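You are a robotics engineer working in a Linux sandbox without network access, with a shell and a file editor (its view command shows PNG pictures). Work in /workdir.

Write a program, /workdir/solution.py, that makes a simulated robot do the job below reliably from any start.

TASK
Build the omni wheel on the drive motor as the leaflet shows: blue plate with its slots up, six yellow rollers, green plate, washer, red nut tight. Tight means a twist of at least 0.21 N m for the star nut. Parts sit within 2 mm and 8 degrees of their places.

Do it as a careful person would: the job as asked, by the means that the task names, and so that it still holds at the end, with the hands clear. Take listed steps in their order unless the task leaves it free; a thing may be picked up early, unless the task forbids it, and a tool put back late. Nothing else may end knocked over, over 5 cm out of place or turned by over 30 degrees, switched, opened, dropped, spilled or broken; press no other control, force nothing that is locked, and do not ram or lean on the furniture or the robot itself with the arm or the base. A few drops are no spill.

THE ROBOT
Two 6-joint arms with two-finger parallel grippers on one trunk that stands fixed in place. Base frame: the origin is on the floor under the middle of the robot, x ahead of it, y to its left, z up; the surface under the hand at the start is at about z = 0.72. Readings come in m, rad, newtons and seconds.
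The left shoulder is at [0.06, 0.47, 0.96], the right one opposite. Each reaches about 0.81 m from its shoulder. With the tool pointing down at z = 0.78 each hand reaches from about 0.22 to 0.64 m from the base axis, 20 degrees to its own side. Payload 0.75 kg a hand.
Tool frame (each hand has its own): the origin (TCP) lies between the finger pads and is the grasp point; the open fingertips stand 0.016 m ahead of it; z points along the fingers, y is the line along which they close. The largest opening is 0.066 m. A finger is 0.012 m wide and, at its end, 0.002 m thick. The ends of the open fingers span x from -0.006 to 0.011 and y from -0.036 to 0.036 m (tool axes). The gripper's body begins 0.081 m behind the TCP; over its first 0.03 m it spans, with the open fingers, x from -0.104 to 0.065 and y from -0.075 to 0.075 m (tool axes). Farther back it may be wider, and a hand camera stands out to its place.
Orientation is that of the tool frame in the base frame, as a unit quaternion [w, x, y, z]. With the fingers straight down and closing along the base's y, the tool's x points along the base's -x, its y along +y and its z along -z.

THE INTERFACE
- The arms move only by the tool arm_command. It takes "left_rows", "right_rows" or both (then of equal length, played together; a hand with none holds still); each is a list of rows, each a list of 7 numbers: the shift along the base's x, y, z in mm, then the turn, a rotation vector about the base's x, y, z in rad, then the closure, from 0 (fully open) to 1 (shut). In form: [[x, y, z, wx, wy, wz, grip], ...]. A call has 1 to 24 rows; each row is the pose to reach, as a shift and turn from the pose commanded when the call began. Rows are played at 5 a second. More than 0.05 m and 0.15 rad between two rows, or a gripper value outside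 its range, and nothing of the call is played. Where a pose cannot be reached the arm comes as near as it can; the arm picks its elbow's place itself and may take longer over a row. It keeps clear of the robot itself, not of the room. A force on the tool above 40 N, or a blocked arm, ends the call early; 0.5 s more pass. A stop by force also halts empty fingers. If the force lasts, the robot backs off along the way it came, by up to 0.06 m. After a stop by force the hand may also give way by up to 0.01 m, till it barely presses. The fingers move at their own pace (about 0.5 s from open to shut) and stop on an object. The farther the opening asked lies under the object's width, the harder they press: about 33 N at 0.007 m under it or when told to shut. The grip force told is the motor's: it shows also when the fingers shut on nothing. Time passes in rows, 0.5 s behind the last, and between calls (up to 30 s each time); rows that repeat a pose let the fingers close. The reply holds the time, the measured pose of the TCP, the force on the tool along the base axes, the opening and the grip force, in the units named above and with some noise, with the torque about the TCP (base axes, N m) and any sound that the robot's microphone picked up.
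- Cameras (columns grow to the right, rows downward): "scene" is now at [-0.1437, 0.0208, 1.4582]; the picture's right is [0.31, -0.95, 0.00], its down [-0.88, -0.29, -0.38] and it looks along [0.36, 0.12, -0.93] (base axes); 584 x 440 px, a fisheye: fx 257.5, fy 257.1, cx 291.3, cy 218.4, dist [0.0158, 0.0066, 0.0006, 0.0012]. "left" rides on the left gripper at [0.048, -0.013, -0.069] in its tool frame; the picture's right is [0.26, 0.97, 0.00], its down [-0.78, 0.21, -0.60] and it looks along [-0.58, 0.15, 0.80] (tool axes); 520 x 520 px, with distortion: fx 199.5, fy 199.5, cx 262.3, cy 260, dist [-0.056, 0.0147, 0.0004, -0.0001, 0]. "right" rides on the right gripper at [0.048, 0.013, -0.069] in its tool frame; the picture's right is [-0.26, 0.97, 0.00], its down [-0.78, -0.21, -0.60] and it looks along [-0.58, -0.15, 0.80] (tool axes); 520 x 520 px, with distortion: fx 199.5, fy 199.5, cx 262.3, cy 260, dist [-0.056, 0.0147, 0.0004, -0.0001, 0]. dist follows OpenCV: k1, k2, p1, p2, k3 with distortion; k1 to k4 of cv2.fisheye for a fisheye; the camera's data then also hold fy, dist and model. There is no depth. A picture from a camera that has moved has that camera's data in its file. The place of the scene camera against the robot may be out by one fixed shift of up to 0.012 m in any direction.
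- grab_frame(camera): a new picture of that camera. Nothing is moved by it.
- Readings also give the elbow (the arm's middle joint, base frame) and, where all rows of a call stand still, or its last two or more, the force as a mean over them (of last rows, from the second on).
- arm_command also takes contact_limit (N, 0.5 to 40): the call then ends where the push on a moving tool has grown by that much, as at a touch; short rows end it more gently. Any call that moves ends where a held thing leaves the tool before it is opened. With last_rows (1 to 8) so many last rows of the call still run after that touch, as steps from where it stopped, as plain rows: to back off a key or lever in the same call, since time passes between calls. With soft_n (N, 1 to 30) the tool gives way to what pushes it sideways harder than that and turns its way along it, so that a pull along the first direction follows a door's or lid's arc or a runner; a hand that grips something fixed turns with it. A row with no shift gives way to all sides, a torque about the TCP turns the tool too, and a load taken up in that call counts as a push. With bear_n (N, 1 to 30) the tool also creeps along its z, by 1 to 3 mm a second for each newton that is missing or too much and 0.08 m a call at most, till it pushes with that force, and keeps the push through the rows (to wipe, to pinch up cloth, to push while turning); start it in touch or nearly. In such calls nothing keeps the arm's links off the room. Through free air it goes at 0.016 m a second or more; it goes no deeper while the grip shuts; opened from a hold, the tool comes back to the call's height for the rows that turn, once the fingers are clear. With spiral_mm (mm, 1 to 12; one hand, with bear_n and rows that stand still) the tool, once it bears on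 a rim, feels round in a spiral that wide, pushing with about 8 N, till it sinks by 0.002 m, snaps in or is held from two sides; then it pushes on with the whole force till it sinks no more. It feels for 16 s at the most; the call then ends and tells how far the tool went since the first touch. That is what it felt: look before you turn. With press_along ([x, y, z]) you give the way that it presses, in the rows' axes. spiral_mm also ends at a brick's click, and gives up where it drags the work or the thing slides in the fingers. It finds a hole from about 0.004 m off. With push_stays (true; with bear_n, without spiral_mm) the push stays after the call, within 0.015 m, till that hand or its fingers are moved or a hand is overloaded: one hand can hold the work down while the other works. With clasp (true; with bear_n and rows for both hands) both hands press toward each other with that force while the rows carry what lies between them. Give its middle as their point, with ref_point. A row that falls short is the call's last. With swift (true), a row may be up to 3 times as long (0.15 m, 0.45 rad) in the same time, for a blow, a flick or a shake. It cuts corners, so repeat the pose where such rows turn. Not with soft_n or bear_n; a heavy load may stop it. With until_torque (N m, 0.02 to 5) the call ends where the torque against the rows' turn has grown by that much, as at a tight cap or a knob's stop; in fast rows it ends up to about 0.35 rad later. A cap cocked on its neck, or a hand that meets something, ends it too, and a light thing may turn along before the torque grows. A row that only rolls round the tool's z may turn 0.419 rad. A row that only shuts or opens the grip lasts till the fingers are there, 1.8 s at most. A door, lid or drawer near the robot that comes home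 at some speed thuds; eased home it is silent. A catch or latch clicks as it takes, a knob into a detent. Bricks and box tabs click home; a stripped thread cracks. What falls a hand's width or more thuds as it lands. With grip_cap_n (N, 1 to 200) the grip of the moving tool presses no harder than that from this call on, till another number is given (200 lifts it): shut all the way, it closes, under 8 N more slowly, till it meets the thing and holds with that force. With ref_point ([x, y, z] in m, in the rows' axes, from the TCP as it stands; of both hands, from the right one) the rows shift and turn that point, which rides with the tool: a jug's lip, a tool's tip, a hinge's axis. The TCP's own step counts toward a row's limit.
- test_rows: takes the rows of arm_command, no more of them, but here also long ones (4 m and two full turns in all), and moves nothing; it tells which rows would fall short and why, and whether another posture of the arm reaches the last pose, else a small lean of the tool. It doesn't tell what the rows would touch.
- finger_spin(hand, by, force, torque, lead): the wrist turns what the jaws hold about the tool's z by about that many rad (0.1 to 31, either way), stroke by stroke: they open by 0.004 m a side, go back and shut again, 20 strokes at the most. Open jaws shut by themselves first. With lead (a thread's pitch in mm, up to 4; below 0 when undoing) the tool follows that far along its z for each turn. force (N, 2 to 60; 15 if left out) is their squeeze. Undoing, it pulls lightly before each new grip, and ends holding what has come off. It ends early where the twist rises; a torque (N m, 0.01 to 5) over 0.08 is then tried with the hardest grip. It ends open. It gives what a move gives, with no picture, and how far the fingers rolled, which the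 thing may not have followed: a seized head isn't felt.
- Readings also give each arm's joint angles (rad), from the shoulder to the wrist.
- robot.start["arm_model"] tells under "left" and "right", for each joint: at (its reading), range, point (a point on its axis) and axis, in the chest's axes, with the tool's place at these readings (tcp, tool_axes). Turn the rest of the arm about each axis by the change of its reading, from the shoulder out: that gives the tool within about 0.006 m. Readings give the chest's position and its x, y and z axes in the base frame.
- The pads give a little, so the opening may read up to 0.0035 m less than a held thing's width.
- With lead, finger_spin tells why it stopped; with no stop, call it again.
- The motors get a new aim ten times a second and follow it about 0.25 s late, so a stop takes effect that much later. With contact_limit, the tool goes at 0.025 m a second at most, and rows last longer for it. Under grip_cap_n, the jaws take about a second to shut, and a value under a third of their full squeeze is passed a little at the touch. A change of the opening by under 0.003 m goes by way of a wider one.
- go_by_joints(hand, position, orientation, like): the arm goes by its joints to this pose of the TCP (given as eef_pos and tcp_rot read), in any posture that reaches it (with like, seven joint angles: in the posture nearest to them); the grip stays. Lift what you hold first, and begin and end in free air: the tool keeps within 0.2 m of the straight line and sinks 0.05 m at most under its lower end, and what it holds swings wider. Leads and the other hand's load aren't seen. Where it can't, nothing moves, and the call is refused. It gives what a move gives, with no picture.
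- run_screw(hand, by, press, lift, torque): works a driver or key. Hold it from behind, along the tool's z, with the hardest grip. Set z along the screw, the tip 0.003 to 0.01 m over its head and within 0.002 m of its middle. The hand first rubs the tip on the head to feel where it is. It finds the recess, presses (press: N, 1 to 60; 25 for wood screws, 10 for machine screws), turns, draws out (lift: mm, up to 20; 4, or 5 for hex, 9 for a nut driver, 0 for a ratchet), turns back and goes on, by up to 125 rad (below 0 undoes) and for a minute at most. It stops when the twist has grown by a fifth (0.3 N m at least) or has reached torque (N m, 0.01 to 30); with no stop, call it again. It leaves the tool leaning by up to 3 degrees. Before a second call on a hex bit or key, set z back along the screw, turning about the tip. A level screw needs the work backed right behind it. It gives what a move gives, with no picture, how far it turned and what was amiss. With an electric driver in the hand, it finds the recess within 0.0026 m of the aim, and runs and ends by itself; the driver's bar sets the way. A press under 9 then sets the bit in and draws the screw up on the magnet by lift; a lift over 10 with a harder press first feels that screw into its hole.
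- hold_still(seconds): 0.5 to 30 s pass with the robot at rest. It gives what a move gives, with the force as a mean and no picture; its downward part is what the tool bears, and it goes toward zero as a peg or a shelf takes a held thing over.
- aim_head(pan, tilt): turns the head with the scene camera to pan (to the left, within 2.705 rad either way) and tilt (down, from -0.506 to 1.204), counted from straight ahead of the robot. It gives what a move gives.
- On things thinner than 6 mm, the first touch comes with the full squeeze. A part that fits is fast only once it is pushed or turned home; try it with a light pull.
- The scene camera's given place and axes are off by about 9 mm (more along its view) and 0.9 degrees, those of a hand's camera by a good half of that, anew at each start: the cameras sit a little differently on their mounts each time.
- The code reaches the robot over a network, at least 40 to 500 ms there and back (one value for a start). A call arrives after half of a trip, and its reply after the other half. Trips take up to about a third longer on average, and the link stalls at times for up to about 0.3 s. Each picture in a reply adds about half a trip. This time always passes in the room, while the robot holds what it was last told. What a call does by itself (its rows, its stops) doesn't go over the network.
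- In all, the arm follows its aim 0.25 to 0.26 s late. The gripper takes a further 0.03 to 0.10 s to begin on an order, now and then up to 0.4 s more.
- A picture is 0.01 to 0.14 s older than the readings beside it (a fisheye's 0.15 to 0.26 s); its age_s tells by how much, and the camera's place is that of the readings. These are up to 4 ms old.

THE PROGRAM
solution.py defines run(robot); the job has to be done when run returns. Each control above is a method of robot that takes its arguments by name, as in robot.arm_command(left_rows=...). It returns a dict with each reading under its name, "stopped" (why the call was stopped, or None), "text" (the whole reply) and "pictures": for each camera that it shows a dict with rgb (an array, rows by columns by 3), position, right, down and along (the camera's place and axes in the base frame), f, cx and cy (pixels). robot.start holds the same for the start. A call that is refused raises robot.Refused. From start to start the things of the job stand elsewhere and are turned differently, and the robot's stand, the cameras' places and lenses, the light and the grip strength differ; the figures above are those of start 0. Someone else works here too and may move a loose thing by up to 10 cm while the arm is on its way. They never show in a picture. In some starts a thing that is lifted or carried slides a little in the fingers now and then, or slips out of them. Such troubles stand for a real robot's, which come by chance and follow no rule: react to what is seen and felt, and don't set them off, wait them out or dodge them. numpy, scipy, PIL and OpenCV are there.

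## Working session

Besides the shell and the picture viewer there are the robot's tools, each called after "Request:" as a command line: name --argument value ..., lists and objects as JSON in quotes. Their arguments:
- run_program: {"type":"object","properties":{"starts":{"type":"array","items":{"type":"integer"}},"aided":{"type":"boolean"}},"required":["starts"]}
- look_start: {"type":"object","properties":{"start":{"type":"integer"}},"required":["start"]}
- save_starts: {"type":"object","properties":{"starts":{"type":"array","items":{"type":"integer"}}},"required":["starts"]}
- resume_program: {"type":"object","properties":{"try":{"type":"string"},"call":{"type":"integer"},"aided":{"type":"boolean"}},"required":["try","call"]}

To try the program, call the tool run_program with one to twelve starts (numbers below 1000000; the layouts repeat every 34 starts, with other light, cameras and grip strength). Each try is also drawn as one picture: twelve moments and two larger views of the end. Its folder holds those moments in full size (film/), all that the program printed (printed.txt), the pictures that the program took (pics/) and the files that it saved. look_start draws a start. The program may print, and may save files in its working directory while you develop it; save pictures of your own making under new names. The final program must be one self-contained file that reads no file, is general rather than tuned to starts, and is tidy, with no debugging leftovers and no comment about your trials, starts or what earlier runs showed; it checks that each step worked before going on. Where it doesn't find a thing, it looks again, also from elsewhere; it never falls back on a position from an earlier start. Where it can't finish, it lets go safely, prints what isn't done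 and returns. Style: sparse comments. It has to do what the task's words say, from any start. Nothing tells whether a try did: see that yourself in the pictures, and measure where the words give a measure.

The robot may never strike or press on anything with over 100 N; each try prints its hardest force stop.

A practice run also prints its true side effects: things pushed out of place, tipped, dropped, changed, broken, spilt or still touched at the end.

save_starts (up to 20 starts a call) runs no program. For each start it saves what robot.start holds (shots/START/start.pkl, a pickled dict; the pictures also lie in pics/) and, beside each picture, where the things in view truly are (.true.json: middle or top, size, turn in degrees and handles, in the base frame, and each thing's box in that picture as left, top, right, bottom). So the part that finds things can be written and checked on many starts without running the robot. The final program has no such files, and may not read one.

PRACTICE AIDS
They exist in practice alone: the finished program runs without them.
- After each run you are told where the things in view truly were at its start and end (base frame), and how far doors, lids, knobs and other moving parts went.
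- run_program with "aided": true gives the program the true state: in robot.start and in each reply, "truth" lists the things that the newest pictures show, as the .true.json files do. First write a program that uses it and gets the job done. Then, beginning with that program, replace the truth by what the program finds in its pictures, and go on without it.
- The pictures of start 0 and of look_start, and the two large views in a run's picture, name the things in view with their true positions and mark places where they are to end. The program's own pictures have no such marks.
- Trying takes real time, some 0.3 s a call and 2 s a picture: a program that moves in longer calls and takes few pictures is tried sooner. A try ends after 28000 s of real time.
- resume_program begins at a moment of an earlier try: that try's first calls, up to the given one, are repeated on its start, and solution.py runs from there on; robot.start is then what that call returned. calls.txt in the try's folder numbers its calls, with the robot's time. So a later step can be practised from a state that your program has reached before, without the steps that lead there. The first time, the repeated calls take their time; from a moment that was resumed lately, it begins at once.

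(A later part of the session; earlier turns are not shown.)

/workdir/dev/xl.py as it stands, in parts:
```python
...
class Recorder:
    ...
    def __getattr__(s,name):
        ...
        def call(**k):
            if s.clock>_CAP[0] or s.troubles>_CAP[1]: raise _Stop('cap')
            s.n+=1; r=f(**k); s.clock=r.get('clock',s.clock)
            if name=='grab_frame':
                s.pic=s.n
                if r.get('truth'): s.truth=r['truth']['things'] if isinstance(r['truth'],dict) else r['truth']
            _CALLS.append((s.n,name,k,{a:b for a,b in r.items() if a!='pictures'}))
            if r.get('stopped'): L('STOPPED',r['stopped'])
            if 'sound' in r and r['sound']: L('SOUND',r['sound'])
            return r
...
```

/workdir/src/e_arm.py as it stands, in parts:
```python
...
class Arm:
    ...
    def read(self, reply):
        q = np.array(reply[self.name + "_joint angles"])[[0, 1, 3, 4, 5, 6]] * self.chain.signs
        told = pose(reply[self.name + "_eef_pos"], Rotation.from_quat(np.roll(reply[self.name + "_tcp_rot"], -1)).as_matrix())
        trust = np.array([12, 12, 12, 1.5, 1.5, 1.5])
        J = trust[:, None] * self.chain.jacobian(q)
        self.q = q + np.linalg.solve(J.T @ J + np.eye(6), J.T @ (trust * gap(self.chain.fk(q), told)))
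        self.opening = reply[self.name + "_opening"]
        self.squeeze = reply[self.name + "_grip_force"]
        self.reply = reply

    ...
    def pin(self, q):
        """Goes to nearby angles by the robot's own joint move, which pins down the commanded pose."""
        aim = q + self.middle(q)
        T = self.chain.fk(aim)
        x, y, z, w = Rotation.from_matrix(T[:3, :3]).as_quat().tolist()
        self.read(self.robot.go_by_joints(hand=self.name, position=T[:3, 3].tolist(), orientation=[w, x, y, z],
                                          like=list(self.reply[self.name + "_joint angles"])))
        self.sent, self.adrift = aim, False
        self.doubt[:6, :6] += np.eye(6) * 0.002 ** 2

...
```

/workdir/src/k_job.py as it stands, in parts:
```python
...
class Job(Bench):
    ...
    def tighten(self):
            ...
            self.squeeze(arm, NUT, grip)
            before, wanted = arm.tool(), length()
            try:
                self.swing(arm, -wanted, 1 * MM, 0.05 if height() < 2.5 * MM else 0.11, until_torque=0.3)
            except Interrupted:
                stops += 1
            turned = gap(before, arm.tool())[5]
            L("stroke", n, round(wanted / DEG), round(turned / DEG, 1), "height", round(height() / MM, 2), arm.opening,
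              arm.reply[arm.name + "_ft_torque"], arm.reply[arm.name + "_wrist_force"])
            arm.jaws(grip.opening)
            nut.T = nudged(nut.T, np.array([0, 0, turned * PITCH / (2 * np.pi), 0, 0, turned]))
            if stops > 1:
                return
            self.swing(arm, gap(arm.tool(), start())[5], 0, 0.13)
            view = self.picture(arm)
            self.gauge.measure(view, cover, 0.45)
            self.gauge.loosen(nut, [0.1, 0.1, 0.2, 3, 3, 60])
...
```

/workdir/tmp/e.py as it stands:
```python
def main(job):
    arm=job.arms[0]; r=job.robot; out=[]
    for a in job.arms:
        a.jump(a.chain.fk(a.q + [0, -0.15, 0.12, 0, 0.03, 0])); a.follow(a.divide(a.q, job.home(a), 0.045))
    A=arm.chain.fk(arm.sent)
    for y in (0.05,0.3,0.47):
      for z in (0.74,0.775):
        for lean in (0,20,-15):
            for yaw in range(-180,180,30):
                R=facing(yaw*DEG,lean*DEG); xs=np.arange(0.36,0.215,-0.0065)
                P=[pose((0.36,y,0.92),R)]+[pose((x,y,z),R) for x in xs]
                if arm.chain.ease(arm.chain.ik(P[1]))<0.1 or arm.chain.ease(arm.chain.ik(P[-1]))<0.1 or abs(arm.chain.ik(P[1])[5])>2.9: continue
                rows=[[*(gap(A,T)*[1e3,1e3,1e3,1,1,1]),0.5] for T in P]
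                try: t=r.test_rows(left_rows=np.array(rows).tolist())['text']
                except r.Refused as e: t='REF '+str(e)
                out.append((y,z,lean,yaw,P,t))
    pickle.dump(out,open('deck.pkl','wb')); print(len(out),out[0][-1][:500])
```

Request:
run_program --starts '[0,6,22,29,18,31,3,4,12,10]' --aided true

```text
start 0: the program ran to its end; ended at 1006 s after 543 calls; force stops 0; side effects: none; picture: runs/019_start0/film.png
truly, at the start (base frame, m): slotted plate middle [0.392, -0.138, 0.742], turned -71.0 degrees; wheel roller middle [0.278, 0.31, 0.73], turned -59.0 degrees; wheel roller middle [0.281, 0.178, 0.73], turned 8.0 degrees; wheel roller middle [0.286, 0.049, 0.73], turned -111.0 degrees; wheel roller middle [0.364, 0.063, 0.73], turned -4.0 degrees; wheel roller middle [0.332, 0.163, 0.739], turned 120.0 degrees; wheel roller middle [0.417, 0.138, 0.73], turned 88.0 degrees; cover plate middle [0.558, -0.148, 0.728], turned 31.0 degrees; thick washer middle [0.406, -0.222, 0.741], turned -81.0 degrees; star nut middle [0.355, -0.014, 0.732], turned 143.0 degrees; plate holder middle [0.397, -0.167, 0.731], turned -81.0 degrees; roller holder middle [0.355, 0.2, 0.726], turned -90.0 degrees; wheel leaflet middle [0.543, 0.301, 0.853], turned -90.0 degrees
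truly, at the end (base frame, m): slotted plate middle [0.45, 0.015, 0.805], turned 30.0 degrees; wheel roller middle [0.45, -0.019, 0.807], turned 0.0 degrees; wheel roller middle [0.421, 0.032, 0.807], turned -120.0 degrees; wheel roller middle [0.479, 0.032, 0.807], turned 120.0 degrees; wheel roller middle [0.42, -0.002, 0.807], turned 120.0 degrees; wheel roller middle [0.45, 0.049, 0.807], turned 0.0 degrees; cover plate middle [0.45, 0.015, 0.818], turned 30.0 degrees; thick washer middle [0.45, 0.015, 0.828], turned -141.0 degrees; star nut middle [0.45, 0.015, 0.843], turned 152.0 degrees; wheel leaflet middle [0.543, 0.301, 0.853], turned -90.0 degrees; roller holder middle [0.354, 0.203, 0.726], turned -91.0 degrees; plate holder middle [0.395, -0.165, 0.731], turned -80.0 degrees
real 2037 sim 1006 calls 543 troubles 7

start 6: the program ran to its end; ended at 848 s after 577 calls; force stops 0; side effects: none; picture: runs/019_start6/film.png
truly, at the start (base frame, m): slotted plate middle [0.41, -0.066, 0.742], turned -71.0 degrees; wheel roller middle [0.32, 0.396, 0.73], turned 41.0 degrees; wheel roller middle [0.382, 0.136, 0.73], turned 63.0 degrees; wheel roller middle [0.269, 0.316, 0.73], turned -85.0 degrees; wheel roller middle [0.332, 0.094, 0.73], turned -177.0 degrees; wheel roller middle [0.352, 0.051, 0.73], turned 164.0 degrees; wheel roller middle [0.282, 0.23, 0.73], turned -113.0 degrees; cover plate middle [0.543, -0.146, 0.728], turned -3.0 degrees; thick washer middle [0.424, -0.15, 0.741], turned -81.0 degrees; star nut middle [0.367, -0.254, 0.732], turned -50.0 degrees; wheel leaflet middle [0.531, 0.358, 0.853], turned -92.0 degrees; plate holder middle [0.415, -0.095, 0.731], turned -81.0 degrees; roller holder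 middle [0.355, 0.25, 0.726], turned -90.0 degrees
truly, at the end (base frame, m): slotted plate middle [0.45, 0.065, 0.805], turned 89.0 degrees; wheel roller middle [0.452, 0.098, 0.807], turned -1.0 degrees; wheel roller middle [0.449, 0.031, 0.807], turned -2.0 degrees; wheel roller middle [0.421, 0.049, 0.807], turned 119.0 degrees; wheel roller middle [0.479, 0.047, 0.807], turned 59.0 degrees; wheel roller middle [0.48, 0.081, 0.807], turned 118.0 degrees; wheel roller middle [0.421, 0.083, 0.807], turned -121.0 degrees; cover plate middle [0.45, 0.065, 0.818], turned -32.0 degrees; thick washer middle [0.451, 0.065, 0.828], turned -27.0 degrees; star nut middle [0.45, 0.065, 0.851], turned 60.0 degrees; plate holder middle [0.415, -0.096, 0.731], turned -81.0 degrees; roller holder middle [0.355, 0.25, 0.726], turned -90.0 degrees; wheel leaflet middle [0.531, 0.358, 0.853], turned -92.0 degrees
<run_path>._Stop: cap
real 1742 sim 848 calls 577 troubles 9

start 22: the program ran to its end; ended at 591 s after 358 calls; force stops 0; side effects: ow washer is still touched; picture: runs/019_start22/film.png
truly, at the start (base frame, m): slotted plate middle [0.378, -0.104, 0.742], turned -74.0 degrees; wheel roller middle [0.304, 0.411, 0.73], turned -128.0 degrees; wheel roller middle [0.342, 0.095, 0.73], turned -69.0 degrees; wheel roller middle [0.403, 0.141, 0.73], turned 48.0 degrees; wheel roller middle [0.28, 0.066, 0.73], turned 102.0 degrees; wheel roller middle [0.29, 0.246, 0.73], turned 143.0 degrees; wheel roller middle [0.421, 0.193, 0.73], turned 93.0 degrees; cover plate middle [0.527, -0.063, 0.728], turned -58.0 degrees; thick washer middle [0.386, -0.189, 0.741], turned -84.0 degrees; star nut middle [0.357, 0.019, 0.732], turned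 0.0 degrees; plate holder middle [0.381, -0.134, 0.731], turned -84.0 degrees; roller holder middle [0.355, 0.25, 0.726], turned -90.0 degrees; wheel leaflet middle [0.546, 0.353, 0.853], turned -91.0 degrees
truly, at the end (base frame, m): slotted plate middle [0.45, 0.065, 0.805], turned -151.0 degrees; wheel roller middle [0.451, 0.099, 0.807], turned -1.0 degrees; wheel roller middle [0.421, 0.048, 0.807], turned 119.0 degrees; wheel roller middle [0.48, 0.048, 0.807], turned 59.0 degrees; wheel roller middle [0.45, 0.031, 0.807], turned -1.0 degrees; wheel roller middle [0.421, 0.082, 0.807], turned 60.0 degrees; wheel roller middle [0.48, 0.081, 0.807], turned 119.0 degrees; cover plate middle [0.45, 0.065, 0.818], turned -30.0 degrees; thick washer middle [0.453, 0.064, 0.867], turned -169.0 degrees; star nut middle [0.357, 0.019, 0.732], turned 0.0 degrees; plate holder middle [0.381, -0.134, 0.731], turned -84.0 degrees; roller holder middle [0.355, 0.25, 0.726], turned -90.0 degrees; wheel leaflet middle [0.546, 0.353, 0.853], turned -91.0 degrees
<run_path>.Hopeless: there is no place to set the washer down
real 1201 sim 591 calls 358 troubles 3

start 29: the program ran to its end; ended at 666 s after 427 calls; force stops 0; side effects: ow washer is still touched; picture: runs/019_start29/film.png
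truly, at the start (base frame, m): slotted plate middle [0.395, -0.204, 0.742], turned -76.0 degrees; wheel roller middle [0.36, -0.002, 0.73], turned 56.0 degrees; wheel roller middle [0.351, -0.055, 0.73], turned 116.0 degrees; wheel roller middle [0.34, 0.281, 0.73], turned 8.0 degrees; wheel roller middle [0.378, -0.104, 0.731], turned -74.0 degrees; wheel roller middle [0.325, -0.115, 0.73], turned -155.0 degrees; wheel roller middle [0.411, 0.222, 0.731], turned 42.0 degrees; cover plate middle [0.551, -0.227, 0.728], turned -93.0 degrees; thick washer middle [0.401, -0.289, 0.741], turned -86.0 degrees; star nut middle [0.348, -0.421, 0.732], turned -164.0 degrees; roller holder middle [0.362, 0.121, 0.726], turned -89.0 degrees; wheel leaflet middle [0.541, 0.205, 0.853], turned -89.0 degrees; plate holder middle [0.397, -0.234, 0.731], turned -86.0 degrees
truly, at the end (base frame, m): slotted plate middle [0.45, -0.085, 0.805], turned -149.0 degrees; wheel roller middle [0.48, -0.102, 0.807], turned -120.0 degrees; wheel roller middle [0.421, -0.102, 0.807], turned 120.0 degrees; wheel roller middle [0.45, -0.05, 0.807], turned -180.0 degrees; wheel roller middle [0.479, -0.067, 0.807], turned -59.0 degrees; wheel roller middle [0.45, -0.119, 0.807], turned -180.0 degrees; wheel roller middle [0.421, -0.068, 0.807], turned -118.0 degrees; cover plate middle [0.45, -0.085, 0.818], turned 30.0 degrees; thick washer middle [0.449, -0.086, 0.868], turned 36.0 degrees; star nut middle [0.348, -0.421, 0.732], turned -164.0 degrees; plate holder middle [0.394, -0.237, 0.731], turned -85.0 degrees; roller holder middle [0.362, 0.121, 0.726], turned -89.0 degrees; wheel leaflet middle [0.541, 0.205, 0.853], turned -89.0 degrees; folded orange t-shirt middle [0.199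, 0.813, 0.772], turned -90.0 degrees; folded orange t-shirt middle [0.2, 0.808, 0.751], turned -89.0 degrees; folded orange t-shirt middle [0.2, 0.814, 0.73], turned -91.0 degrees
<run_path>.Hopeless: there is no place to set the washer down
real 1449 sim 666 calls 427 troubles 6

start 18: the program ran to its end; ended at 1021 s after 504 calls; force stops 0; side effects: none; picture: runs/019_start18/film.png
truly, at the start (base frame, m): slotted plate middle [0.384, -0.109, 0.742], turned -90.0 degrees; wheel roller middle [0.34, -0.002, 0.73], turned -163.0 degrees; wheel roller middle [0.32, 0.064, 0.73], turned 148.0 degrees; wheel roller middle [0.371, 0.322, 0.73], turned 155.0 degrees; wheel roller middle [0.384, 0.077, 0.73], turned -56.0 degrees; wheel roller middle [0.274, 0.116, 0.73], turned 67.0 degrees; wheel roller middle [0.271, 0.276, 0.73], turned -132.0 degrees; cover plate middle [0.535, -0.115, 0.728], turned 129.0 degrees; thick washer middle [0.369, -0.192, 0.741], turned -100.0 degrees; star nut middle [0.531, -0.26, 0.732], turned -68.0 degrees; plate holder middle [0.379, -0.138, 0.731], turned -100.0 degrees; wheel leaflet middle [0.54, 0.305, 0.853], turned -90.0 degrees; roller holder middle [0.355, 0.2, 0.726], turned -90.0 degrees
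truly, at the end (base frame, m): slotted plate middle [0.45, 0.015, 0.805], turned -152.0 degrees; wheel roller middle [0.48, 0.031, 0.807], turned 118.0 degrees; wheel roller middle [0.421, -0.001, 0.807], turned 118.0 degrees; wheel roller middle [0.421, 0.034, 0.807], turned 58.0 degrees; wheel roller middle [0.451, 0.049, 0.807], turned 178.0 degrees; wheel roller middle [0.449, -0.019, 0.807], turned 178.0 degrees; wheel roller middle [0.479, -0.003, 0.807], turned -121.0 degrees; cover plate middle [0.45, 0.015, 0.818], turned 148.0 degrees; thick washer middle [0.45, 0.016, 0.828], turned -175.0 degrees; star nut middle [0.45, 0.015, 0.843], turned -68.0 degrees; wheel leaflet middle [0.54, 0.305, 0.853], turned -90.0 degrees; roller holder middle [0.355, 0.2, 0.726], turned -90.0 degrees; plate holder middle [0.379, -0.138, 0.731], turned -100.0 degrees
real 2012 sim 1021 calls 504 troubles 1

start 31: the program ran to its end; ended at 1112 s after 626 calls; force stops 1, the hardest at 41 N; side effects: none; picture: runs/019_start31/film.png
truly, at the start (base frame, m): slotted plate middle [0.351, -0.147, 0.742], turned -60.0 degrees; wheel roller middle [0.327, 0.29, 0.73], turned -86.0 degrees; wheel roller middle [0.386, 0.041, 0.73], turned -158.0 degrees; wheel roller middle [0.318, 0.03, 0.73], turned -131.0 degrees; wheel roller middle [0.375, 0.284, 0.73], turned -120.0 degrees; wheel roller middle [0.361, -0.018, 0.73], turned 15.0 degrees; wheel roller middle [0.471, -0.145, 0.731], turned -166.0 degrees; cover plate middle [0.544, -0.203, 0.728], turned -98.0 degrees; thick washer middle [0.381, -0.227, 0.741], turned -70.0 degrees; star nut middle [0.566, -0.346, 0.732], turned 82.0 degrees; plate holder middle [0.362, -0.175, 0.731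], turned -70.0 degrees; roller holder middle [0.355, 0.15, 0.726], turned -90.0 degrees; wheel leaflet middle [0.541, 0.255, 0.853], turned -90.0 degrees
truly, at the end (base frame, m): slotted plate middle [0.45, -0.035, 0.805], turned 32.0 degrees; wheel roller middle [0.449, -0.001, 0.807], turned -179.0 degrees; wheel roller middle [0.48, -0.051, 0.807], turned 61.0 degrees; wheel roller middle [0.479, -0.017, 0.807], turned 121.0 degrees; wheel roller middle [0.42, -0.019, 0.807], turned 62.0 degrees; wheel roller middle [0.451, -0.069, 0.807], turned -178.0 degrees; wheel roller middle [0.42, -0.052, 0.807], turned 121.0 degrees; cover plate middle [0.45, -0.035, 0.818], turned -29.0 degrees; thick washer middle [0.45, -0.034, 0.828], turned 158.0 degrees; star nut middle [0.45, -0.035, 0.843], turned 157.0 degrees; wheel leaflet middle [0.541, 0.255, 0.853], turned -90.0 degrees; plate holder middle [0.36, -0.173, 0.731], turned -70.0 degrees; roller holder middle [0.355, 0.15, 0.726], turned -90.0 degrees
real 2350 sim 1112 calls 626 troubles 8

start 3: the program ran to its end; ended at 58 s after 26 calls; force stops 0; side effects: none; picture: runs/019_start3/film.png
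truly, at the start (base frame, m): slotted plate middle [0.39, 0.073, 0.742], turned -92.0 degrees; wheel roller middle [0.291, 0.371, 0.73], turned 54.0 degrees; wheel roller middle [0.368, 0.335, 0.73], turned -64.0 degrees; wheel roller middle [0.348, 0.264, 0.73], turned 40.0 degrees; wheel roller middle [0.312, 0.207, 0.73], turned 126.0 degrees; cover plate middle [0.561, 0.138, 0.728], turned -68.0 degrees; thick washer middle [0.373, -0.01, 0.741], turned -102.0 degrees; star nut middle [0.365, 0.187, 0.732], turned 157.0 degrees; plate holder middle [0.384, 0.044, 0.731], turned -102.0 degrees; wheel leaflet middle [0.535, 0.558, 0.853], turned -92.0 degrees; roller holder middle [0.355, 0.45, 0.726], turned -90.0 degrees
truly, at the end (base frame, m): slotted plate middle [0.39, 0.073, 0.742], turned -92.0 degrees; wheel roller middle [0.291, 0.371, 0.73], turned 54.0 degrees; wheel roller middle [0.56, 0.239, 0.73], turned 180.0 degrees; wheel roller middle [0.489, 0.289, 0.738], turned 111.0 degrees; wheel roller middle [0.368, 0.335, 0.73], turned -64.0 degrees; wheel roller middle [0.348, 0.264, 0.73], turned 40.0 degrees; wheel roller middle [0.312, 0.207, 0.73], turned 126.0 degrees; cover plate middle [0.561, 0.138, 0.728], turned -68.0 degrees; star nut middle [0.365, 0.187, 0.732], turned 157.0 degrees; plate holder middle [0.384, 0.044, 0.731], turned -102.0 degrees; roller holder middle [0.355, 0.45, 0.726], turned -90.0 degrees; wheel leaflet middle [0.535, 0.558, 0.853], turned -92.0 degrees
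<run_path>.Hopeless: the motor can't be made out
real 102 sim 58 calls 26 troubles 0

start 4: the program ran to its end; ended at 1039 s after 548 calls; force stops 0; side effects: none; picture: runs/019_start4/film.png
truly, at the start (base frame, m): slotted plate middle [0.319, -0.248, 0.742], turned -86.0 degrees; wheel roller middle [0.313, 0.237, 0.73], turned 76.0 degrees; wheel roller middle [0.241, 0.028, 0.73], turned -81.0 degrees; wheel roller middle [0.364, 0.063, 0.73], turned 22.0 degrees; wheel roller middle [0.247, -0.125, 0.73], turned 118.0 degrees; wheel roller middle [0.306, -0.102, 0.73], turned -75.0 degrees; wheel roller middle [0.264, 0.161, 0.73], turned 24.0 degrees; cover plate middle [0.499, -0.44, 0.728], turned 71.0 degrees; thick washer middle [0.31, -0.333, 0.741], turned -96.0 degrees; star nut middle [0.421, -0.349, 0.732], turned 172.0 degrees; wheel leaflet middle [0.491, 0.155, 0.853], turned -90.0 degrees; roller holder middle [0.297, 0.05, 0.726], turned -83.0 degrees; plate holder middle [0.316, -0.278, 0.731], turned -96.0 degrees
truly, at the end (base frame, m): slotted plate middle [0.4, -0.135, 0.805], turned -149.0 degrees; wheel roller middle [0.4, -0.101, 0.807], turned -179.0 degrees; wheel roller middle [0.401, -0.169, 0.807], turned -179.0 degrees; wheel roller middle [0.43, -0.151, 0.807], turned 61.0 degrees; wheel roller middle [0.371, -0.152, 0.807], turned -58.0 degrees; wheel roller middle [0.429, -0.118, 0.807], turned -59.0 degrees; wheel roller middle [0.371, -0.119, 0.807], turned -119.0 degrees; cover plate middle [0.4, -0.135, 0.818], turned -29.0 degrees; thick washer middle [0.401, -0.135, 0.828], turned 33.0 degrees; star nut middle [0.4, -0.135, 0.843], turned 37.0 degrees; plate holder middle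 [0.315, -0.279, 0.731], turned -96.0 degrees; folded orange t-shirt middle [0.15, 0.763, 0.772], turned -90.0 degrees; folded orange t-shirt middle [0.15, 0.758, 0.751], turned -89.0 degrees; folded orange t-shirt middle [0.15, 0.763, 0.73], turned -91.0 degrees; wheel leaflet middle [0.491, 0.155, 0.853], turned -90.0 degrees
real 2144 sim 1039 calls 548 troubles 1

start 12: the program ran to its end; ended at 394 s after 237 calls; force stops 0; side effects: ow roller5 is still touched; picture: runs/019_start12/film.png
truly, at the start (base frame, m): slotted plate middle [0.397, -0.195, 0.742], turned -94.0 degrees; wheel roller middle [0.297, -0.099, 0.73], turned 68.0 degrees; wheel roller middle [0.322, -0.042, 0.73], turned 173.0 degrees; wheel roller middle [0.503, -0.121, 0.73], turned -148.0 degrees; wheel roller middle [0.314, 0.007, 0.73], turned -102.0 degrees; wheel roller middle [0.377, 0.033, 0.73], turned 103.0 degrees; wheel roller middle [0.354, 0.289, 0.73], turned -110.0 degrees; cover plate middle [0.562, -0.333, 0.728], turned 90.0 degrees; thick washer middle [0.376, -0.277, 0.741], turned -104.0 degrees; star nut middle [0.48, -0.379, 0.732], turned 87.0 degrees; roller holder middle [0.355, 0.15, 0.726], turned -90.0 degrees; plate holder middle [0.389, -0.224, 0.731], turned -104.0 degrees; wheel leaflet middle [0.523, 0.24, 0.853], turned -93.0 degrees
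truly, at the end (base frame, m): slotted plate middle [0.45, -0.035, 0.805], turned -150.0 degrees; wheel roller middle [0.301, -0.09, 0.731], turned 71.0 degrees; wheel roller middle [0.322, -0.042, 0.73], turned 173.0 degrees; wheel roller middle [0.314, 0.007, 0.73], turned -102.0 degrees; wheel roller middle [0.284, -0.35, 0.73], turned 115.0 degrees; cover plate middle [0.562, -0.333, 0.728], turned 90.0 degrees; thick washer middle [0.376, -0.274, 0.741], turned -104.0 degrees; star nut middle [0.48, -0.379, 0.732], turned 87.0 degrees; plate holder middle [0.39, -0.221, 0.731], turned -104.0 degrees; wheel leaflet middle [0.523, 0.24, 0.853], turned -93.0 degrees; roller holder middle [0.355, 0.15, 0.726], turned -90.0 degrees
<run_path>._Stop: cap
real 762 sim 394 calls 237 troubles 9

start 10: the program ran to its end; ended at 313 s after 182 calls; force stops 0; side effects: none; picture: runs/019_start10/film.png
truly, at the start (base frame, m): slotted plate middle [0.404, -0.184, 0.742], turned -67.0 degrees; wheel roller middle [0.31, 0.026, 0.73], turned 84.0 degrees; wheel roller middle [0.374, -0.053, 0.731], turned -154.0 degrees; wheel roller middle [0.377, 0.125, 0.739], turned -152.0 degrees; wheel roller middle [0.365, 0.307, 0.73], turned -124.0 degrees; wheel roller middle [0.295, 0.209, 0.73], turned 84.0 degrees; wheel roller middle [0.364, -0.014, 0.73], turned -172.0 degrees; cover plate middle [0.561, -0.302, 0.728], turned -148.0 degrees; thick washer middle [0.424, -0.266, 0.741], turned -77.0 degrees; star nut middle [0.584, -0.187, 0.732], turned -79.0 degrees; roller holder middle [0.383, 0.14, 0.726], turned -91.0 degrees; plate holder middle [0.411, -0.213, 0.731], turned -77.0 degrees; wheel leaflet middle [0.541, 0.255,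 0.853], turned -90.0 degrees
truly, at the end (base frame, m): slotted plate middle [0.45, -0.035, 0.805], turned 30.0 degrees; wheel roller middle [0.374, -0.053, 0.731], turned -154.0 degrees; wheel roller middle [0.339, 0.196, 0.731], turned -115.0 degrees; wheel roller middle [0.296, 0.213, 0.73], turned 84.0 degrees; wheel roller middle [0.315, 0.203, 0.73], turned 93.0 degrees; cover plate middle [0.561, -0.302, 0.728], turned -148.0 degrees; thick washer middle [0.424, -0.266, 0.741], turned -77.0 degrees; star nut middle [0.584, -0.187, 0.732], turned -79.0 degrees; wheel leaflet middle [0.541, 0.255, 0.853], turned -90.0 degrees; roller holder middle [0.401, 0.148, 0.726], turned -90.0 degrees; plate holder middle [0.411, -0.213, 0.731], turned -77.0 degrees
<run_path>._Stop: cap
real 570 sim 313 calls 182 troubles 9
```

```bash
cd /workdir; cat tmp/plan_all.txt | cut -c1-260; for s in 0 18 31 4; do echo == $s; grep -h "trouble\|STOPPED\|SOUND" runs/019_start$s/log.txt | cut -c1-170; done
```

```text
0 [0.45  0.015] bR3 rR0 rL0 rL0 rL0 rL0 rL0 gR13 wR0 nR4 S2.3 left 5 -109 132 27
1 [0.5   0.015] bR4 rR0 rL0 rL0 rL0 rR4 [7,3] rR0 [[61.0, 9.0, 13.0, -175]] !the roller is out of reach HOPELESS lost gR16 wR4 nR5 S5.0 left 5 -82 72 21
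2 [0.45  0.065] bR5 rR0 rL0 rL0 rL0 rL0 rR3 [6,1] rL0 gR17 wR5 nR8 S1.4 left 2 -106 132 25
3 [0.45  0.265] bL1 rL0 rL0 rL0 rL0 rL0 rL0 gL0 wL3 nL0 S1.0 left 1 -136 132 26
4 [ 0.4   -0.135] bR0 rR0 rR0 rR0 rR0 rL0 rL0 gR0 wR0 nR2 S1.0 right 2 -15 132 30
5 [0.5   0.015] bR5 rR0 rR0 rR0 rL0 rL0 rL0 gR13 wR4 [[102.0, -35.0, 0.0, -172]] !the nut is out of reach HOPELESS lost S4.9 left 5 -82 72 15
6 [0.45  0.065] bL5 rL0 rL0 rL0 rL0 rL0 rL0 gR13 wR5 nR5 S1.4 left 2 -118 132 25
7 [ 0.45  -0.035] bR3 rR0 rR0 rR0 rL0 rL0 [[135.0, 13.0, 10.0, 13]] !the roller is out of reach HOPELESS lost gR10 wR0 nR0 S1.8 right 3 -12 132 23
8 [ 0.5   -0.085] bR3 rR0 rR0 rL0 rL0 rL1 [5,1] rR0 rR4 [6,2] rR0 gR17 wR0 nR2 S1.8 right 3 -19 132 73
9 [0.45  0.165] bL3 rL0 rL0 rL0 rL0 rL0 [[94.0, -5.0, 10.0, 56]] !the roller is out of reach HOPELESS lost gR13 [4,0] gL6 wL6 nL1 S1.0 left 2 -110 132 36
10 [ 0.45  -0.035] bR3 rR0 rL0 rL0 rL0 rL0 rR2 [5,0] rR0 gR0 wR2 nR0 S1.8 right 3 -24 132 72
11 [ 0.45  -0.035] bR3 rR0 rR0 rR0 rL0 rL0 rR2 [5,0] rR0 gR9 wR0 nR2 S1.8 right 3 -24 132 66
12 [ 0.45  -0.035] bR0 rR0 rR0 rR0 rR0 rL0 rL0 gR0 wR0 nR2 S1.8 right 3 -24 132 37
13 [ 0.5   -0.135] bR2 rR0 rR0 rR0 rL0 rL0 [5,1] rR0 [[119.0, -24.0, 10.0, -177]] !the roller is out of reach HOPELESS lost gR6 wR2 nR0 S1.3 right 2 -35 132 70
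14 [ 0.45  -0.035] bR3 rR0 rR0 rR0 rL0 rR3 [5,1] rR0 [[-35.0, 34.0, 21.0, 7]] !the roller is out of reach HOPELESS lost gR9 wR0 nR2 S1.8 right 3 -24 132 52
15 [ 0.45  -0.135] bR0 rR0 rR0 rR0 rL0 rL0 [5,1] rR0 rL1 [6,2] rR0 gR0 wR2 nR2 S1.2 right 3 -19 132 40
16 [ 0.5   -0.135] bR2 rR0 rR0 rR0 rL0 rL1 [5,1] rR0 [[104.0, 30.0, 10.0, -73]] !the roller is out of reach HOPELESS lost gR19 wR2 nR2 S1.3 right 2 -23 132 57
17 [ 0.45  -0.135] bR2 rR0 rR0 rL0 rL1 [5,0] rR0 rL0 [5,1] rR0 rL0 [5,1] rR0 gR0 wR2 nR2 S1.1 right 2 -19 132 43
18 [0.45  0.015] bR3 rR0 rR0 rR0 rL0 rL0 rL0 gR14 wR0 nR0 S2.3 left 5 -109 132 41
19 [ 0.55  -0.085] bR0 rR0 rR0 rR0 rL0 rL0 [7,4] rR0 [[41.0, -13.0, 19.0, 169]] !the roller is out of reach HOPELESS lost gR17 wR0 nR5 S4.8 right 4 2 72 32
20 [0.5   0.015] bR5 rR0 rR0 rR0 rL0 rL0 rL0 gR15 wR4 nR5 S5.2 left 5 -70 72 22
21 [ 0.45  -0.035] bR3 rR0 rL0 rL0 rL0 rL0 [[45.0, 25.0, 18.0, -161]] !the roller is out of reach HOPELESS lost gR14 wR2 [[123.0, 35.0, 0.0, 80]] !the nut is out of reach HOPELESS lost S1.8 right 3 -24 132 47
22 [0.45  0.065] bR5 rL0 rL0 rL0 rL0 rL0 rL0 gR16 wR5 nL3 S1.4 left 2 -118 132 43
23 [0.45  0.065] bR5 rL0 rL0 rL0 rL0 [[121.0, -13.0, 10.0, 85], [116.0, 27.0, 10.0, 104]] !the roller is out of reach HOPELESS lost gR17 wR5 nL3 S1.4 left 2 -106 132 34
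24 [0.5   0.065] bL5 rL0 rL0 rL0 rL0 rL0 rR0 gR19 wR6 nR6 S2.3 left 5 -103 132 30
25 [ 0.45  -0.035] bR2 rR0 rR0 rL0 rL0 rL0 [[39.0, -26.0, 18.0, 52]] !the roller is out of reach HOPELESS lost gR2 wR2 nR4 S1.8 right 3 -12 132 33
26 [0.45  0.165] bL0 rL0 rL0 rL0 rL0 rL0 [[98.0, 15.0, 10.0, -129]] !the roller is out of reach HOPELESS lost gL12 wL6 nL1 S1.0 left 2 -110 132 43
27 [ 0.5   -0.035] bR3 rR0 rR0 rL0 rL0 rL0 rL0 gR9 wR3 nR5 S4.7 right 4 9 72 38
28 [ 0.45  -0.035] bR3 rR0 rR0 rR0 rL0 rL0 rL0 gR10 wR0 nR2 S1.8 right 3 -24 132 28
29 [ 0.45  -0.085] bR2 rR0 rR0 rR0 rR0 rL0 rL0 gR2 wR2 nR0 S1.3 right 2 -27 132 30
30 [0.45  0.165] bL4 rL0 rL0 rL0 rL0 rL0 [[103.0, -30.0, 10.0, 37]] !the roller is out of reach HOPELESS lost [[143.0, -168.0, 0.0, 51]] !the green plate is out of reach HOPELESS lost wL6 nR5 [4,0] nL0 S1.0 left 2 -110 132 32
31 [ 0.45  -0.035] bR3 rR0 rR0 rR0 rL0 rL0 rL0 gR10 wR2 nR0 S1.8 right 3 -24 132 34
32 [ 0.45  -0.085] bR2 rR0 rR0 rR0 rL0 rL0 rL0 gR6 wR2 nR6 S1.3 right 2 -27 132 28
33 [ 0.45  -0.135] bR2 rR0 rR0 rL0 rL0 [[42.0, -8.0, 18.0, -11], [90.0, 43.0, 10.0, 56]] !the roller is out of reach HOPELESS lost gR6 wR2 nR0 S1.1 right 2 -19 132 35
== 0
 129   226 trouble the roller is no longer where it was
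 248   403 trouble the roller is out of reach
 269   447 trouble the arm is held up
 469   831 STOPPED stopped in row 21 (left hand): the torque grew by the amount asked; the commanded pose is now the measured one
 503   920 trouble the grip on the nut failed
 505   924 trouble out of reach
 509   930 trouble the nut is no longer where it was
 511   934 trouble the nut is no longer where it was
 532   987 STOPPED stopped in row 12 (left hand): the torque grew by the amount asked; the commanded pose is now the measured one
 538   997 STOPPED stopped in row 11 (left hand): the held thing left the tool; the commanded pose is now the measured one
== 18
 319   580 trouble the washer doesn't go down
 493   998 STOPPED stopped in row 6 (left hand): the torque grew by the amount asked; the commanded pose is now the measured one
 499  1010 STOPPED stopped in row 10 (left hand): the held thing left the tool; the commanded pose is now the measured one
== 31
  45    85 trouble the blue plate doesn't go down
 233   367 trouble out of reach
 306   482 trouble the blue plate can't be made out
 360   566 trouble the washer doesn't go down
 382   591 trouble the washer doesn't go down
 398   618 trouble the washer doesn't go down
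 414   641 STOPPED stopped in row 3 (right hand): the force on the tool passed its limit at 41 N (the readings are from after the stop); the commanded pose is now the mea
 414   641 trouble stopped in row 3 (right hand): the force on the tool passed its limit at 41 N (the readings are from after the stop); the commanded pose is now the mea
 431   664 trouble the washer doesn't go down
 613  1082 STOPPED stopped in row 20 (right hand): the held thing left the tool; the commanded pose is now the measured one
 621  1102 STOPPED stopped in row 5 (right hand): the torque grew by the amount asked; the commanded pose is now the measured one
== 4
 521   977 trouble the nut can't be made out
 536  1008 STOPPED stopped in row 4 (right hand): the torque grew by the amount asked; the commanded pose is now the measured one
 543  1029 STOPPED stopped in row 21 (right hand): the held thing left the tool; the commanded pose is now the measured one
```

```bash
cd /workdir && for s in 0 18 4; do echo == $s; grep -h "stroke\|miss" runs/019_start$s/log.txt | cut -c1-190 | tail -n 9; done
```

```text
== 0
 500   915 miss [-3.3, 3.2, -18.0, -17.3, 3.7, 2.7] nut@[446.0, 12.3, 842.1] yaw -168.3 tilt 0.3 | err [-4.0, -2.7, -1.9] yaw -12.3 tilt 0
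 506   925 strokes 2.6665024778476827 left 5 -109.8693744440144 132.0
 510   934 strokes 2.6665024778476827 left 5 -109.8693744440144 132.0
 512   940 strokes 2.6665024778476827 left 5 -109.8693744440144 132.0
 525   969 stroke 0 73 -73.0 height 0.77 0.0271 [0.5, -0.09, 0.07] [5.1, -7.2, -1.9]
 528   973 miss [-0.7, -1.3, 1.4, -0.2, -0.2, 0.2] nut@[445.7, 12.2, 842.3] yaw 129.7 tilt 0.4 | err [-4.3, -2.8, -1.7] yaw -1.3 tilt 0
 532   987 stroke 1 120 -97.1 height 0.48 0.0272 [0.24, 0.11, -0.24] [3.7, -1.4, 3.4]
 535   990 miss [-3.4, 2.0, -14.9, 0.0, 1.5, 0.7] nut@[445.9, 12.4, 841.9] yaw 33.7 tilt 0.3 | err [-4.1, -2.6, -1.1] yaw -0.3 tilt 0
 538   997 stroke 2 84 -20.0 height 0.11 0.0 [-0.08, -0.06, -0.03] [-1.5, 2.7, 0.1]
== 18
 474   934 stroke 15 121 -120.9 height 1.39 0.0272 [0.17, -0.17, 0.13] [-6.4, 4.5, 0.0]
 477   940 miss [1.1, 0.8, 0.9, -3.2, 2.7, -0.2] nut@[453.0, 16.6, 843.5] yaw -48.9 tilt 0.0 | err [3.0, 1.6, -0.5] yaw 0.1 tilt 0
 480   955 stroke 16 120 -119.9 height 0.94 0.0271 [-0.01, -0.23, 0.06] [-7.0, 6.2, 0.2]
 483   962 miss [1.3, 0.6, 1.1, -3.3, 2.8, -0.1] nut@[452.9, 16.7, 843.1] yaw -168.9 tilt 0.0 | err [2.9, 1.7, -0.9] yaw 0.1 tilt 0
 486   977 stroke 17 120 -120.0 height 0.58 0.027 [0.2, -0.08, 0.09] [-6.5, 5.3, -0.1]
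 489   983 miss [1.8, 0.6, 1.7, -3.2, 3.0, -0.2] nut@[452.9, 16.7, 842.8] yaw 71.0 tilt 0.1 | err [2.9, 1.7, -1.2] yaw -0.0 tilt 0
 493   998 stroke 18 120 -80.0 height 0.19 0.0272 [0.14, 0.04, -0.16] [0.3, 0.6, 0.6]
 496  1002 miss [-3.2, 2.5, -14.9, -1.5, 6.2, 0.4] nut@[452.9, 16.8, 842.6] yaw -8.1 tilt 0.1 | err [2.9, 1.8, -0.4] yaw -0.1 tilt 0
 499  1010 stroke 19 101 -17.8 height 0.05 0.0 [-0.03, -0.01, -0.04] [-3.2, 6.2, -0.1]
== 4
 504   929 stroke 16 121 -120.3 height 0.72 0.0278 [-0.17, 0.2, 0.11] [-2.6, -3.2, 2.5]
 507   936 miss [-0.3, 1.3, 1.1, -0.8, -4.3, -0.2] nut@[401.0, -138.1, 842.9] yaw 31.8 tilt 0.1 | err [1.0, -3.1, -1.1] yaw -1.2 tilt 0
 511   951 stroke 17 120 -119.0 height 0.38 0.0277 [-0.29, 0.24, 0.18] [-2.3, -3.6, 1.6]
 514   957 miss [-0.2, 1.9, 0.8, -0.9, -4.3, 0.3] nut@[400.9, -138.1, 842.6] yaw -87.2 tilt 0.2 | err [0.9, -3.1, -0.4] yaw -1.2 tilt 0
 518   971 stroke 18 121 -122.4 height 0.01 0.0176 [0.17, -0.07, 0.06] [4.7, -3.3, 0.6]
 523   981 strokes 1.0473836666989003 right 2 -28.28258040741959 132.0
 536  1008 stroke 0 77 -74.4 height -0.48 0.0275 [0.03, -0.1, -0.26] [-0.3, 1.4, 1.6]
 539  1014 miss [-2.4, 2.7, -8.7, 0.1, -1.2, 1.7] nut@[401.0, -137.9, 842.1] yaw 96.4 tilt 0.4 | err [1.0, -2.9, -0.9] yaw -1.6 tilt 0
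 543  1029 stroke 1 125 -122.9 height -0.39 0.0001 [0.01, 0.08, -0.12] [1.9, 2.1, 0.2]
```

```bash
cd /workdir && cat > dev/calls.py <<'EOF'
"""python3 dev/calls.py RUN a b [t]"""
import pickle,sys,numpy as np
np.set_printoptions(precision=4,suppress=True,linewidth=220)
F,C=pickle.load(open(f'/workdir/runs/{sys.argv[1]}/log.pkl','rb'))
for n,name,k,r in C:
    if int(sys.argv[2])<=n<=int(sys.argv[3]):
        if name=='grab_frame': print(n,'grab'); continue
        h='left' if 'left_rows' in k or k.get('hand')=='left' else 'right'
        rows=np.array(k.get(h+'_rows',[[0]*7]))
        print(n,f"{r['clock']:.0f}",name[:3],h[0],len(rows),rows[-1].round(2),{a:b for a,b in k.items() if 'rows' not in a and name!='go_by_joints'},'pos',(np.array(r[h+'_eef_pos'])*1e3).round(1),'F',r[h+'_wrist_force'],'T',r[h+'_ft_torque'],'open',r[h+'_opening'],r[h+'_grip_force'],(r['stopped'] or '')[:60])
        if len(sys.argv)>4: print('   ',r['text'][:600].replace('\n',' | '))
EOF
python3 dev/calls.py 019_start18 485 504; python3 dev/calls.py 019_start4 516 546;  python3 dev/calls.py 019_start18 499 499 t; tail -5 runs/019_start18/printed.txt; ls runs/019_start18 | grep -v ck
```

```text
485 972 arm l 24 [ 5.97  7.78  4.34 -0.01 -0.03 -1.15  1.  ] {'until_torque': 0.3} pos [450.4  22.  862.4] F [4.0, -4.6, 1.7] T [0.21, 0.24, 0.05] open 0.027 32.6 
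486 977 arm l 19 [ 2.46 -2.55 -0.17 -0.02 -0.03 -0.96  1.  ] {'until_torque': 0.3} pos [452.4  20.5 866.1] F [-6.5, 5.3, -0.1] T [0.2, -0.08, 0.09] open 0.027 33.4 
487 979 arm l 2 [0.   0.   0.   0.   0.   0.   0.38] {} pos [451.5  21.  866. ] F [-3.9, 3.2, 0.6] T [-0.09, -0.03, 0.03] open 0.0414 0.0 
488 983 arm l 18 [-8.45 -5.02 -5.1   0.02  0.07  2.11  0.38] {} pos [447.8  19.7 860.7] F [-5.3, 9.0, 0.1] T [-0.01, 0.02, -0.07] open 0.0414 0.1 
489 grab
490 986 arm l 2 [5.61 3.06 1.22 0.   0.   0.   0.38] {} pos [448.6  18.2 861.8] F [-6.1, 7.0, 1.3] T [0.01, -0.02, 0.12] open 0.0414 0.1 
491 987 arm l 2 [0. 0. 0. 0. 0. 0. 1.] {} pos [448.6  19.5 861.8] F [-7.1, 8.8, 0.6] T [-0.14, -0.13, 0.0] open 0.0271 33.1 
492 995 arm l 24 [ 0.72  4.28  3.77 -0.01 -0.03 -1.15  1.  ] {'until_torque': 0.3} pos [450.3  21.6 862.5] F [0.7, -3.4, -0.6] T [-0.18, -0.11, 0.51] open 0.0271 32.4 
493 998 arm l 19 [ 2.11 -2.71 -0.14 -0.02 -0.03 -0.96  1.  ] {'until_torque': 0.3} pos [451.   20.9 863.5] F [0.3, 0.6, 0.6] T [0.14, 0.04, -0.16] open 0.0272 32.6 stopped in row 6 (left hand): the torque grew by the amount 
494 1000 arm l 2 [0.   0.   0.   0.   0.   0.   0.38] {} pos [451.7  20.6 863.9] F [1.1, 0.3, 0.5] T [0.04, 0.05, -0.07] open 0.0412 0.0 
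495 1002 arm l 9 [ 1.5  -4.51 11.32  0.   -0.01  1.05  0.38] {} pos [453.5  19.1 876.3] F [-3.4, 8.3, 0.8] T [-0.01, 0.02, -0.07] open 0.0412 0.0 
496 grab
497 1005 arm l 6 [ -2.78   2.87 -13.94   0.     0.     0.     0.38] {} pos [453.5  18.8 868.5] F [1.2, -1.3, 2.1] T [0.09, 0.04, 0.02] open 0.0412 0.0 
498 1007 arm l 2 [0. 0. 0. 0. 0. 0. 1.] {} pos [453.9  20.6 868.2] F [-4.3, 5.4, 5.2] T [-0.11, -0.05, -0.01] open 0.0268 33.0 
499 1010 arm l 24 [ 8.16 -6.1  21.68 -0.04 -0.06 -1.12  1.  ] {'until_torque': 0.3} pos [458.5  18.8 879.7] F [-3.2, 6.2, -0.1] T [-0.03, -0.01, -0.04] open 0.0 18.6 stopped in row 10 (left hand): the held thing left the tool;
500 1012 arm l 2 [0.   0.   0.   0.   0.   0.   0.38] {} pos [458.   18.7 879.7] F [-0.7, 1.7, -0.1] T [-0.09, -0.03, -0.01] open 0.041 0.1 
501 1013 hol r 1 [0 0 0 0 0 0 0] {'seconds': 0.5} pos [ 266.8 -470.4 1000.9] F [0.5, 0.2, 0.6] T [0.0, -0.01, 0.01] open 0.0661 0.0 
502 1015 arm l 5 [ 3.51 -4.53 48.48 -0.03 -0.03 -0.    0.38] {} pos [461.4  13.9 912. ] F [0.3, 0.6, -4.3] T [-0.07, -0.04, 0.01] open 0.041 0.0 
503 1016 go_ l 1 [0 0 0 0 0 0 0] {} pos [461.9  14.8 912.8] F [-2.1, 2.6, -0.5] T [-0.02, -0.02, -0.04] open 0.041 0.1 
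504 1021 arm l 21 [-195.35  460.05   76.34    0.09    0.65    0.43    0.38] {} pos [ 270.3  470.2 1001.3] F [4.1, 0.6, 1.6] T [0.05, -0.1, 0.05] open 0.041 0.1 
516 960 arm r 2 [0. 0. 0. 0. 0. 0. 1.] {} pos [ 400.8 -134.3  861.6] F [-6.4, -4.7, 0.2] T [0.01, -0.2, -0.11] open 0.0278 22.0 
517 966 arm r 24 [-4.12  0.42  2.31  0.02  0.   -1.13  1.  ] {'until_torque': 0.3} pos [ 405.3 -132.9  861.4] F [7.1, 5.6, 0.3] T [-0.03, 0.01, 0.61] open 0.0309 21.5 
518 971 arm r 20 [ 0.4  -0.8  -5.22  0.01  0.01 -0.98  1.  ] {'until_torque': 0.3} pos [ 417.7 -147.   862.6] F [4.7, -3.3, 0.6] T [0.17, -0.07, 0.06] open 0.0176 21.4 
519 973 arm r 2 [0.   0.   0.   0.   0.   0.   0.38] {} pos [ 418.1 -147.2  862.5] F [0.7, 0.5, -0.2] T [-0.04, 0.01, 0.01] open 0.0413 0.0 
520 977 arm r 18 [-1.39 22.88  2.57  0.01 -0.02  2.08  0.38] {} pos [ 401.1 -115.1  862.3] F [-4.9, -5.7, 0.1] T [-0.02, -0.07, -0.05] open 0.0413 0.0 
521 grab
522 979 hol r 1 [0 0 0 0 0 0 0] {'seconds': 0.5} pos [ 401.  -114.8  862.3] F [-4.5, -4.0, 0.8] T [-0.01, -0.08, -0.03] open 0.0413 0.0 
523 981 arm r 7 [ 2.26 -2.35 53.23  0.01 -0.01 -0.01  0.38] {} pos [ 399.7 -115.2  902.4] F [0.8, 0.1, -3.5] T [0.1, -0.04, 0.05] open 0.0413 0.0 
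524 986 arm r 4 [ -3.83 -18.25 -11.16  -0.04  -0.09   0.01   0.38] {} pos [ 399.2 -132.7  895.8] F [5.2, 5.1, -0.9] T [-0.01, 0.07, 0.01] open 0.0413 0.0 
525 grab
526 991 arm r 10 [ 0.72 -2.67  0.92  0.02  0.   -0.75  0.38] {} pos [ 400.6 -136.8  896.7] F [4.6, 3.7, -1.2] T [0.07, -0.06, 0.06] open 0.0413 0.1 
527 grab
528 994 arm r 5 [ -0.36   0.76 -27.87  -0.02   0.01   0.     0.38] {} pos [ 401.4 -134.6  880.7] F [0.7, -0.2, 2.0] T [0.0, 0.09, 0.06] open 0.0413 0.1 
529 995 arm r 3 [ 1.02  1.1  -5.6   0.    0.    0.    0.38] {} pos [ 401.6 -134.1  873.8] F [-1.5, -2.3, 1.3] T [-0.04, 0.08, 0.04] open 0.0413 0.0 
530 grab
531 997 arm r 3 [ 1.29  1.22 -4.55  0.    0.    0.    0.38] {} pos [ 402.3 -133.2  869.2] F [-1.4, -1.5, 0.8] T [-0.06, 0.06, 0.05] open 0.0413 0.0 
532 998 arm r 3 [-1.76 -1.55 -6.85  0.    0.    0.    0.38] {} pos [ 401.4 -134.3  863.3] F [1.3, -0.2, 2.5] T [-0.05, 0.12, 0.06] open 0.0413 0.0 
533 999 arm r 2 [1.21 1.38 0.17 0.   0.   0.   0.38] {} pos [ 400.9 -134.8  861.1] F [-2.2, -2.4, 1.4] T [0.07, -0.02, 0.02] open 0.0413 0.1 
534 1001 arm r 2 [0. 0. 0. 0. 0. 0. 1.] {} pos [ 401.1 -135.   861. ] F [-0.3, -1.2, 4.5] T [-0.3, 0.12, 0.04] open 0.0271 21.8 
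535 1006 arm r 24 [-0.24 -2.22 -0.74  0.01  0.   -1.14  1.  ] {'until_torque': 0.3} pos [ 396.6 -133.9  861.3] F [-6.5, -4.6, 2.4] T [0.18, 0.05, 0.24] open 0.0282 22.0 
536 1008 arm r 4 [-0.07 -0.15 -0.03  0.   -0.   -0.2   1.  ] {'until_torque': 0.3} pos [ 397.7 -134.2  861.3] F [-0.3, 1.4, 1.6] T [0.03, -0.1, -0.26] open 0.0275 22.0 stopped in row 4 (right hand): the torque grew by the amount
537 1010 arm r 2 [0.   0.   0.   0.   0.   0.   0.38] {} pos [ 397.8 -134.1  861.3] F [1.1, 1.6, 0.5] T [-0.05, 0.06, -0.11] open 0.0415 0.0 
538 1014 arm r 18 [ 7.24 -2.94  6.87  0.01  0.    2.11  0.38] {} pos [ 402.  -136.3  870.5] F [-4.7, -4.6, 0.5] T [-0.02, -0.05, -0.03] open 0.0415 0.1 
539 grab
540 1017 arm r 4 [ -3.78   3.42 -11.29   0.     0.     0.     0.38] {} pos [ 404.8 -134.8  863.4] F [0.4, 0.8, 1.1] T [-0.05, 0.04, 0.05] open 0.0415 0.1 
541 1018 arm r 2 [0. 0. 0. 0. 0. 0. 1.] {} pos [ 400.6 -134.5  862.5] F [-3.8, -4.2, 7.6] T [-0.19, -0.06, 0.04] open 0.0274 21.8 
542 1024 arm r 24 [ 0.9   1.83 19.38  0.04  0.02 -1.12  1.  ] {'until_torque': 0.3} pos [ 405.3 -132.5  863.7] F [8.3, 6.0, -11.4] T [0.15, -0.3, 0.54] open 0.0278 22.1 
543 1029 arm r 21 [ 0.01 -0.77 -7.25  0.    0.01 -1.04  1.  ] {'until_torque': 0.3} pos [ 419.9 -147.6  870.2] F [1.9, 2.1, 0.2] T [0.01, 0.08, -0.12] open 0.0001 11.1 stopped in row 21 (right hand): the held thing left the tool
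544 1031 arm r 2 [0.   0.   0.   0.   0.   0.   0.38] {} pos [ 421.2 -148.   870.2] F [1.9, 0.5, 0.3] T [-0.05, 0.06, -0.08] open 0.0404 0.0 
545 1032 hol r 1 [0 0 0 0 0 0 0] {'seconds': 0.5} pos [ 421.1 -148.   870.2] F [1.7, -0.4, -0.2] T [-0.04, 0.04, -0.08] open 0.0404 0.1 
546 1034 arm r 5 [ 4.01  3.1  44.02  0.03 -0.03  0.01  0.38] {} pos [ 422.6 -145.7  903. ] F [0.7, 0.5, -2.6] T [0.04, -0.11, -0.04] open 0.0404 0.2 
499 1010 arm l 24 [ 8.16 -6.1  21.68 -0.04 -0.06 -1.12  1.  ] {'until_torque': 0.3} pos [458.5  18.8 879.7] F [-3.2, 6.2, -0.1] T [-0.03, -0.01, -0.04] open 0.0 18.6 stopped in row 10 (left hand): the held thing left the tool;
    clock: 1009.8 | left_eef_pos: [0.4585, 0.0188, 0.8797] | left_tcp_rot: [0.301, 0.214, 0.929, -0.039] | left_wrist_force: [-3.2, 6.2, -0.1] | left_ft_torque: [-0.03, -0.01, -0.04] | left_opening: 0.0 | left_grip_force: 18.6 | left_joint angles: [0.956, 0.649, 0.0, 1.335, -0.531, 0.702, 0.833] | left_elbow: [0.1919, 0.2828, 1.1617] | right_eef_pos: [0.2668, -0.4703, 1.0009] | right_tcp_rot: [0.007, 0.005, 1.0, -0.001] | right_wrist_force: [-0.8, -0.2, -0.6] | right_ft_torque: [0.01, -0.01, 0.03] | right_opening: 0.0661 | right_grip_force: 0.0 | right_joint angles: [0.0, -0.501, 0.0, 2.243, -0.002, 1.388, 0.009] | right_elbow: 
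real 2012 sim 1021 calls 504 troubles 1
calls.txt
film
film.png
log.pkl
log.txt
pics
printed.txt
solution.py
```

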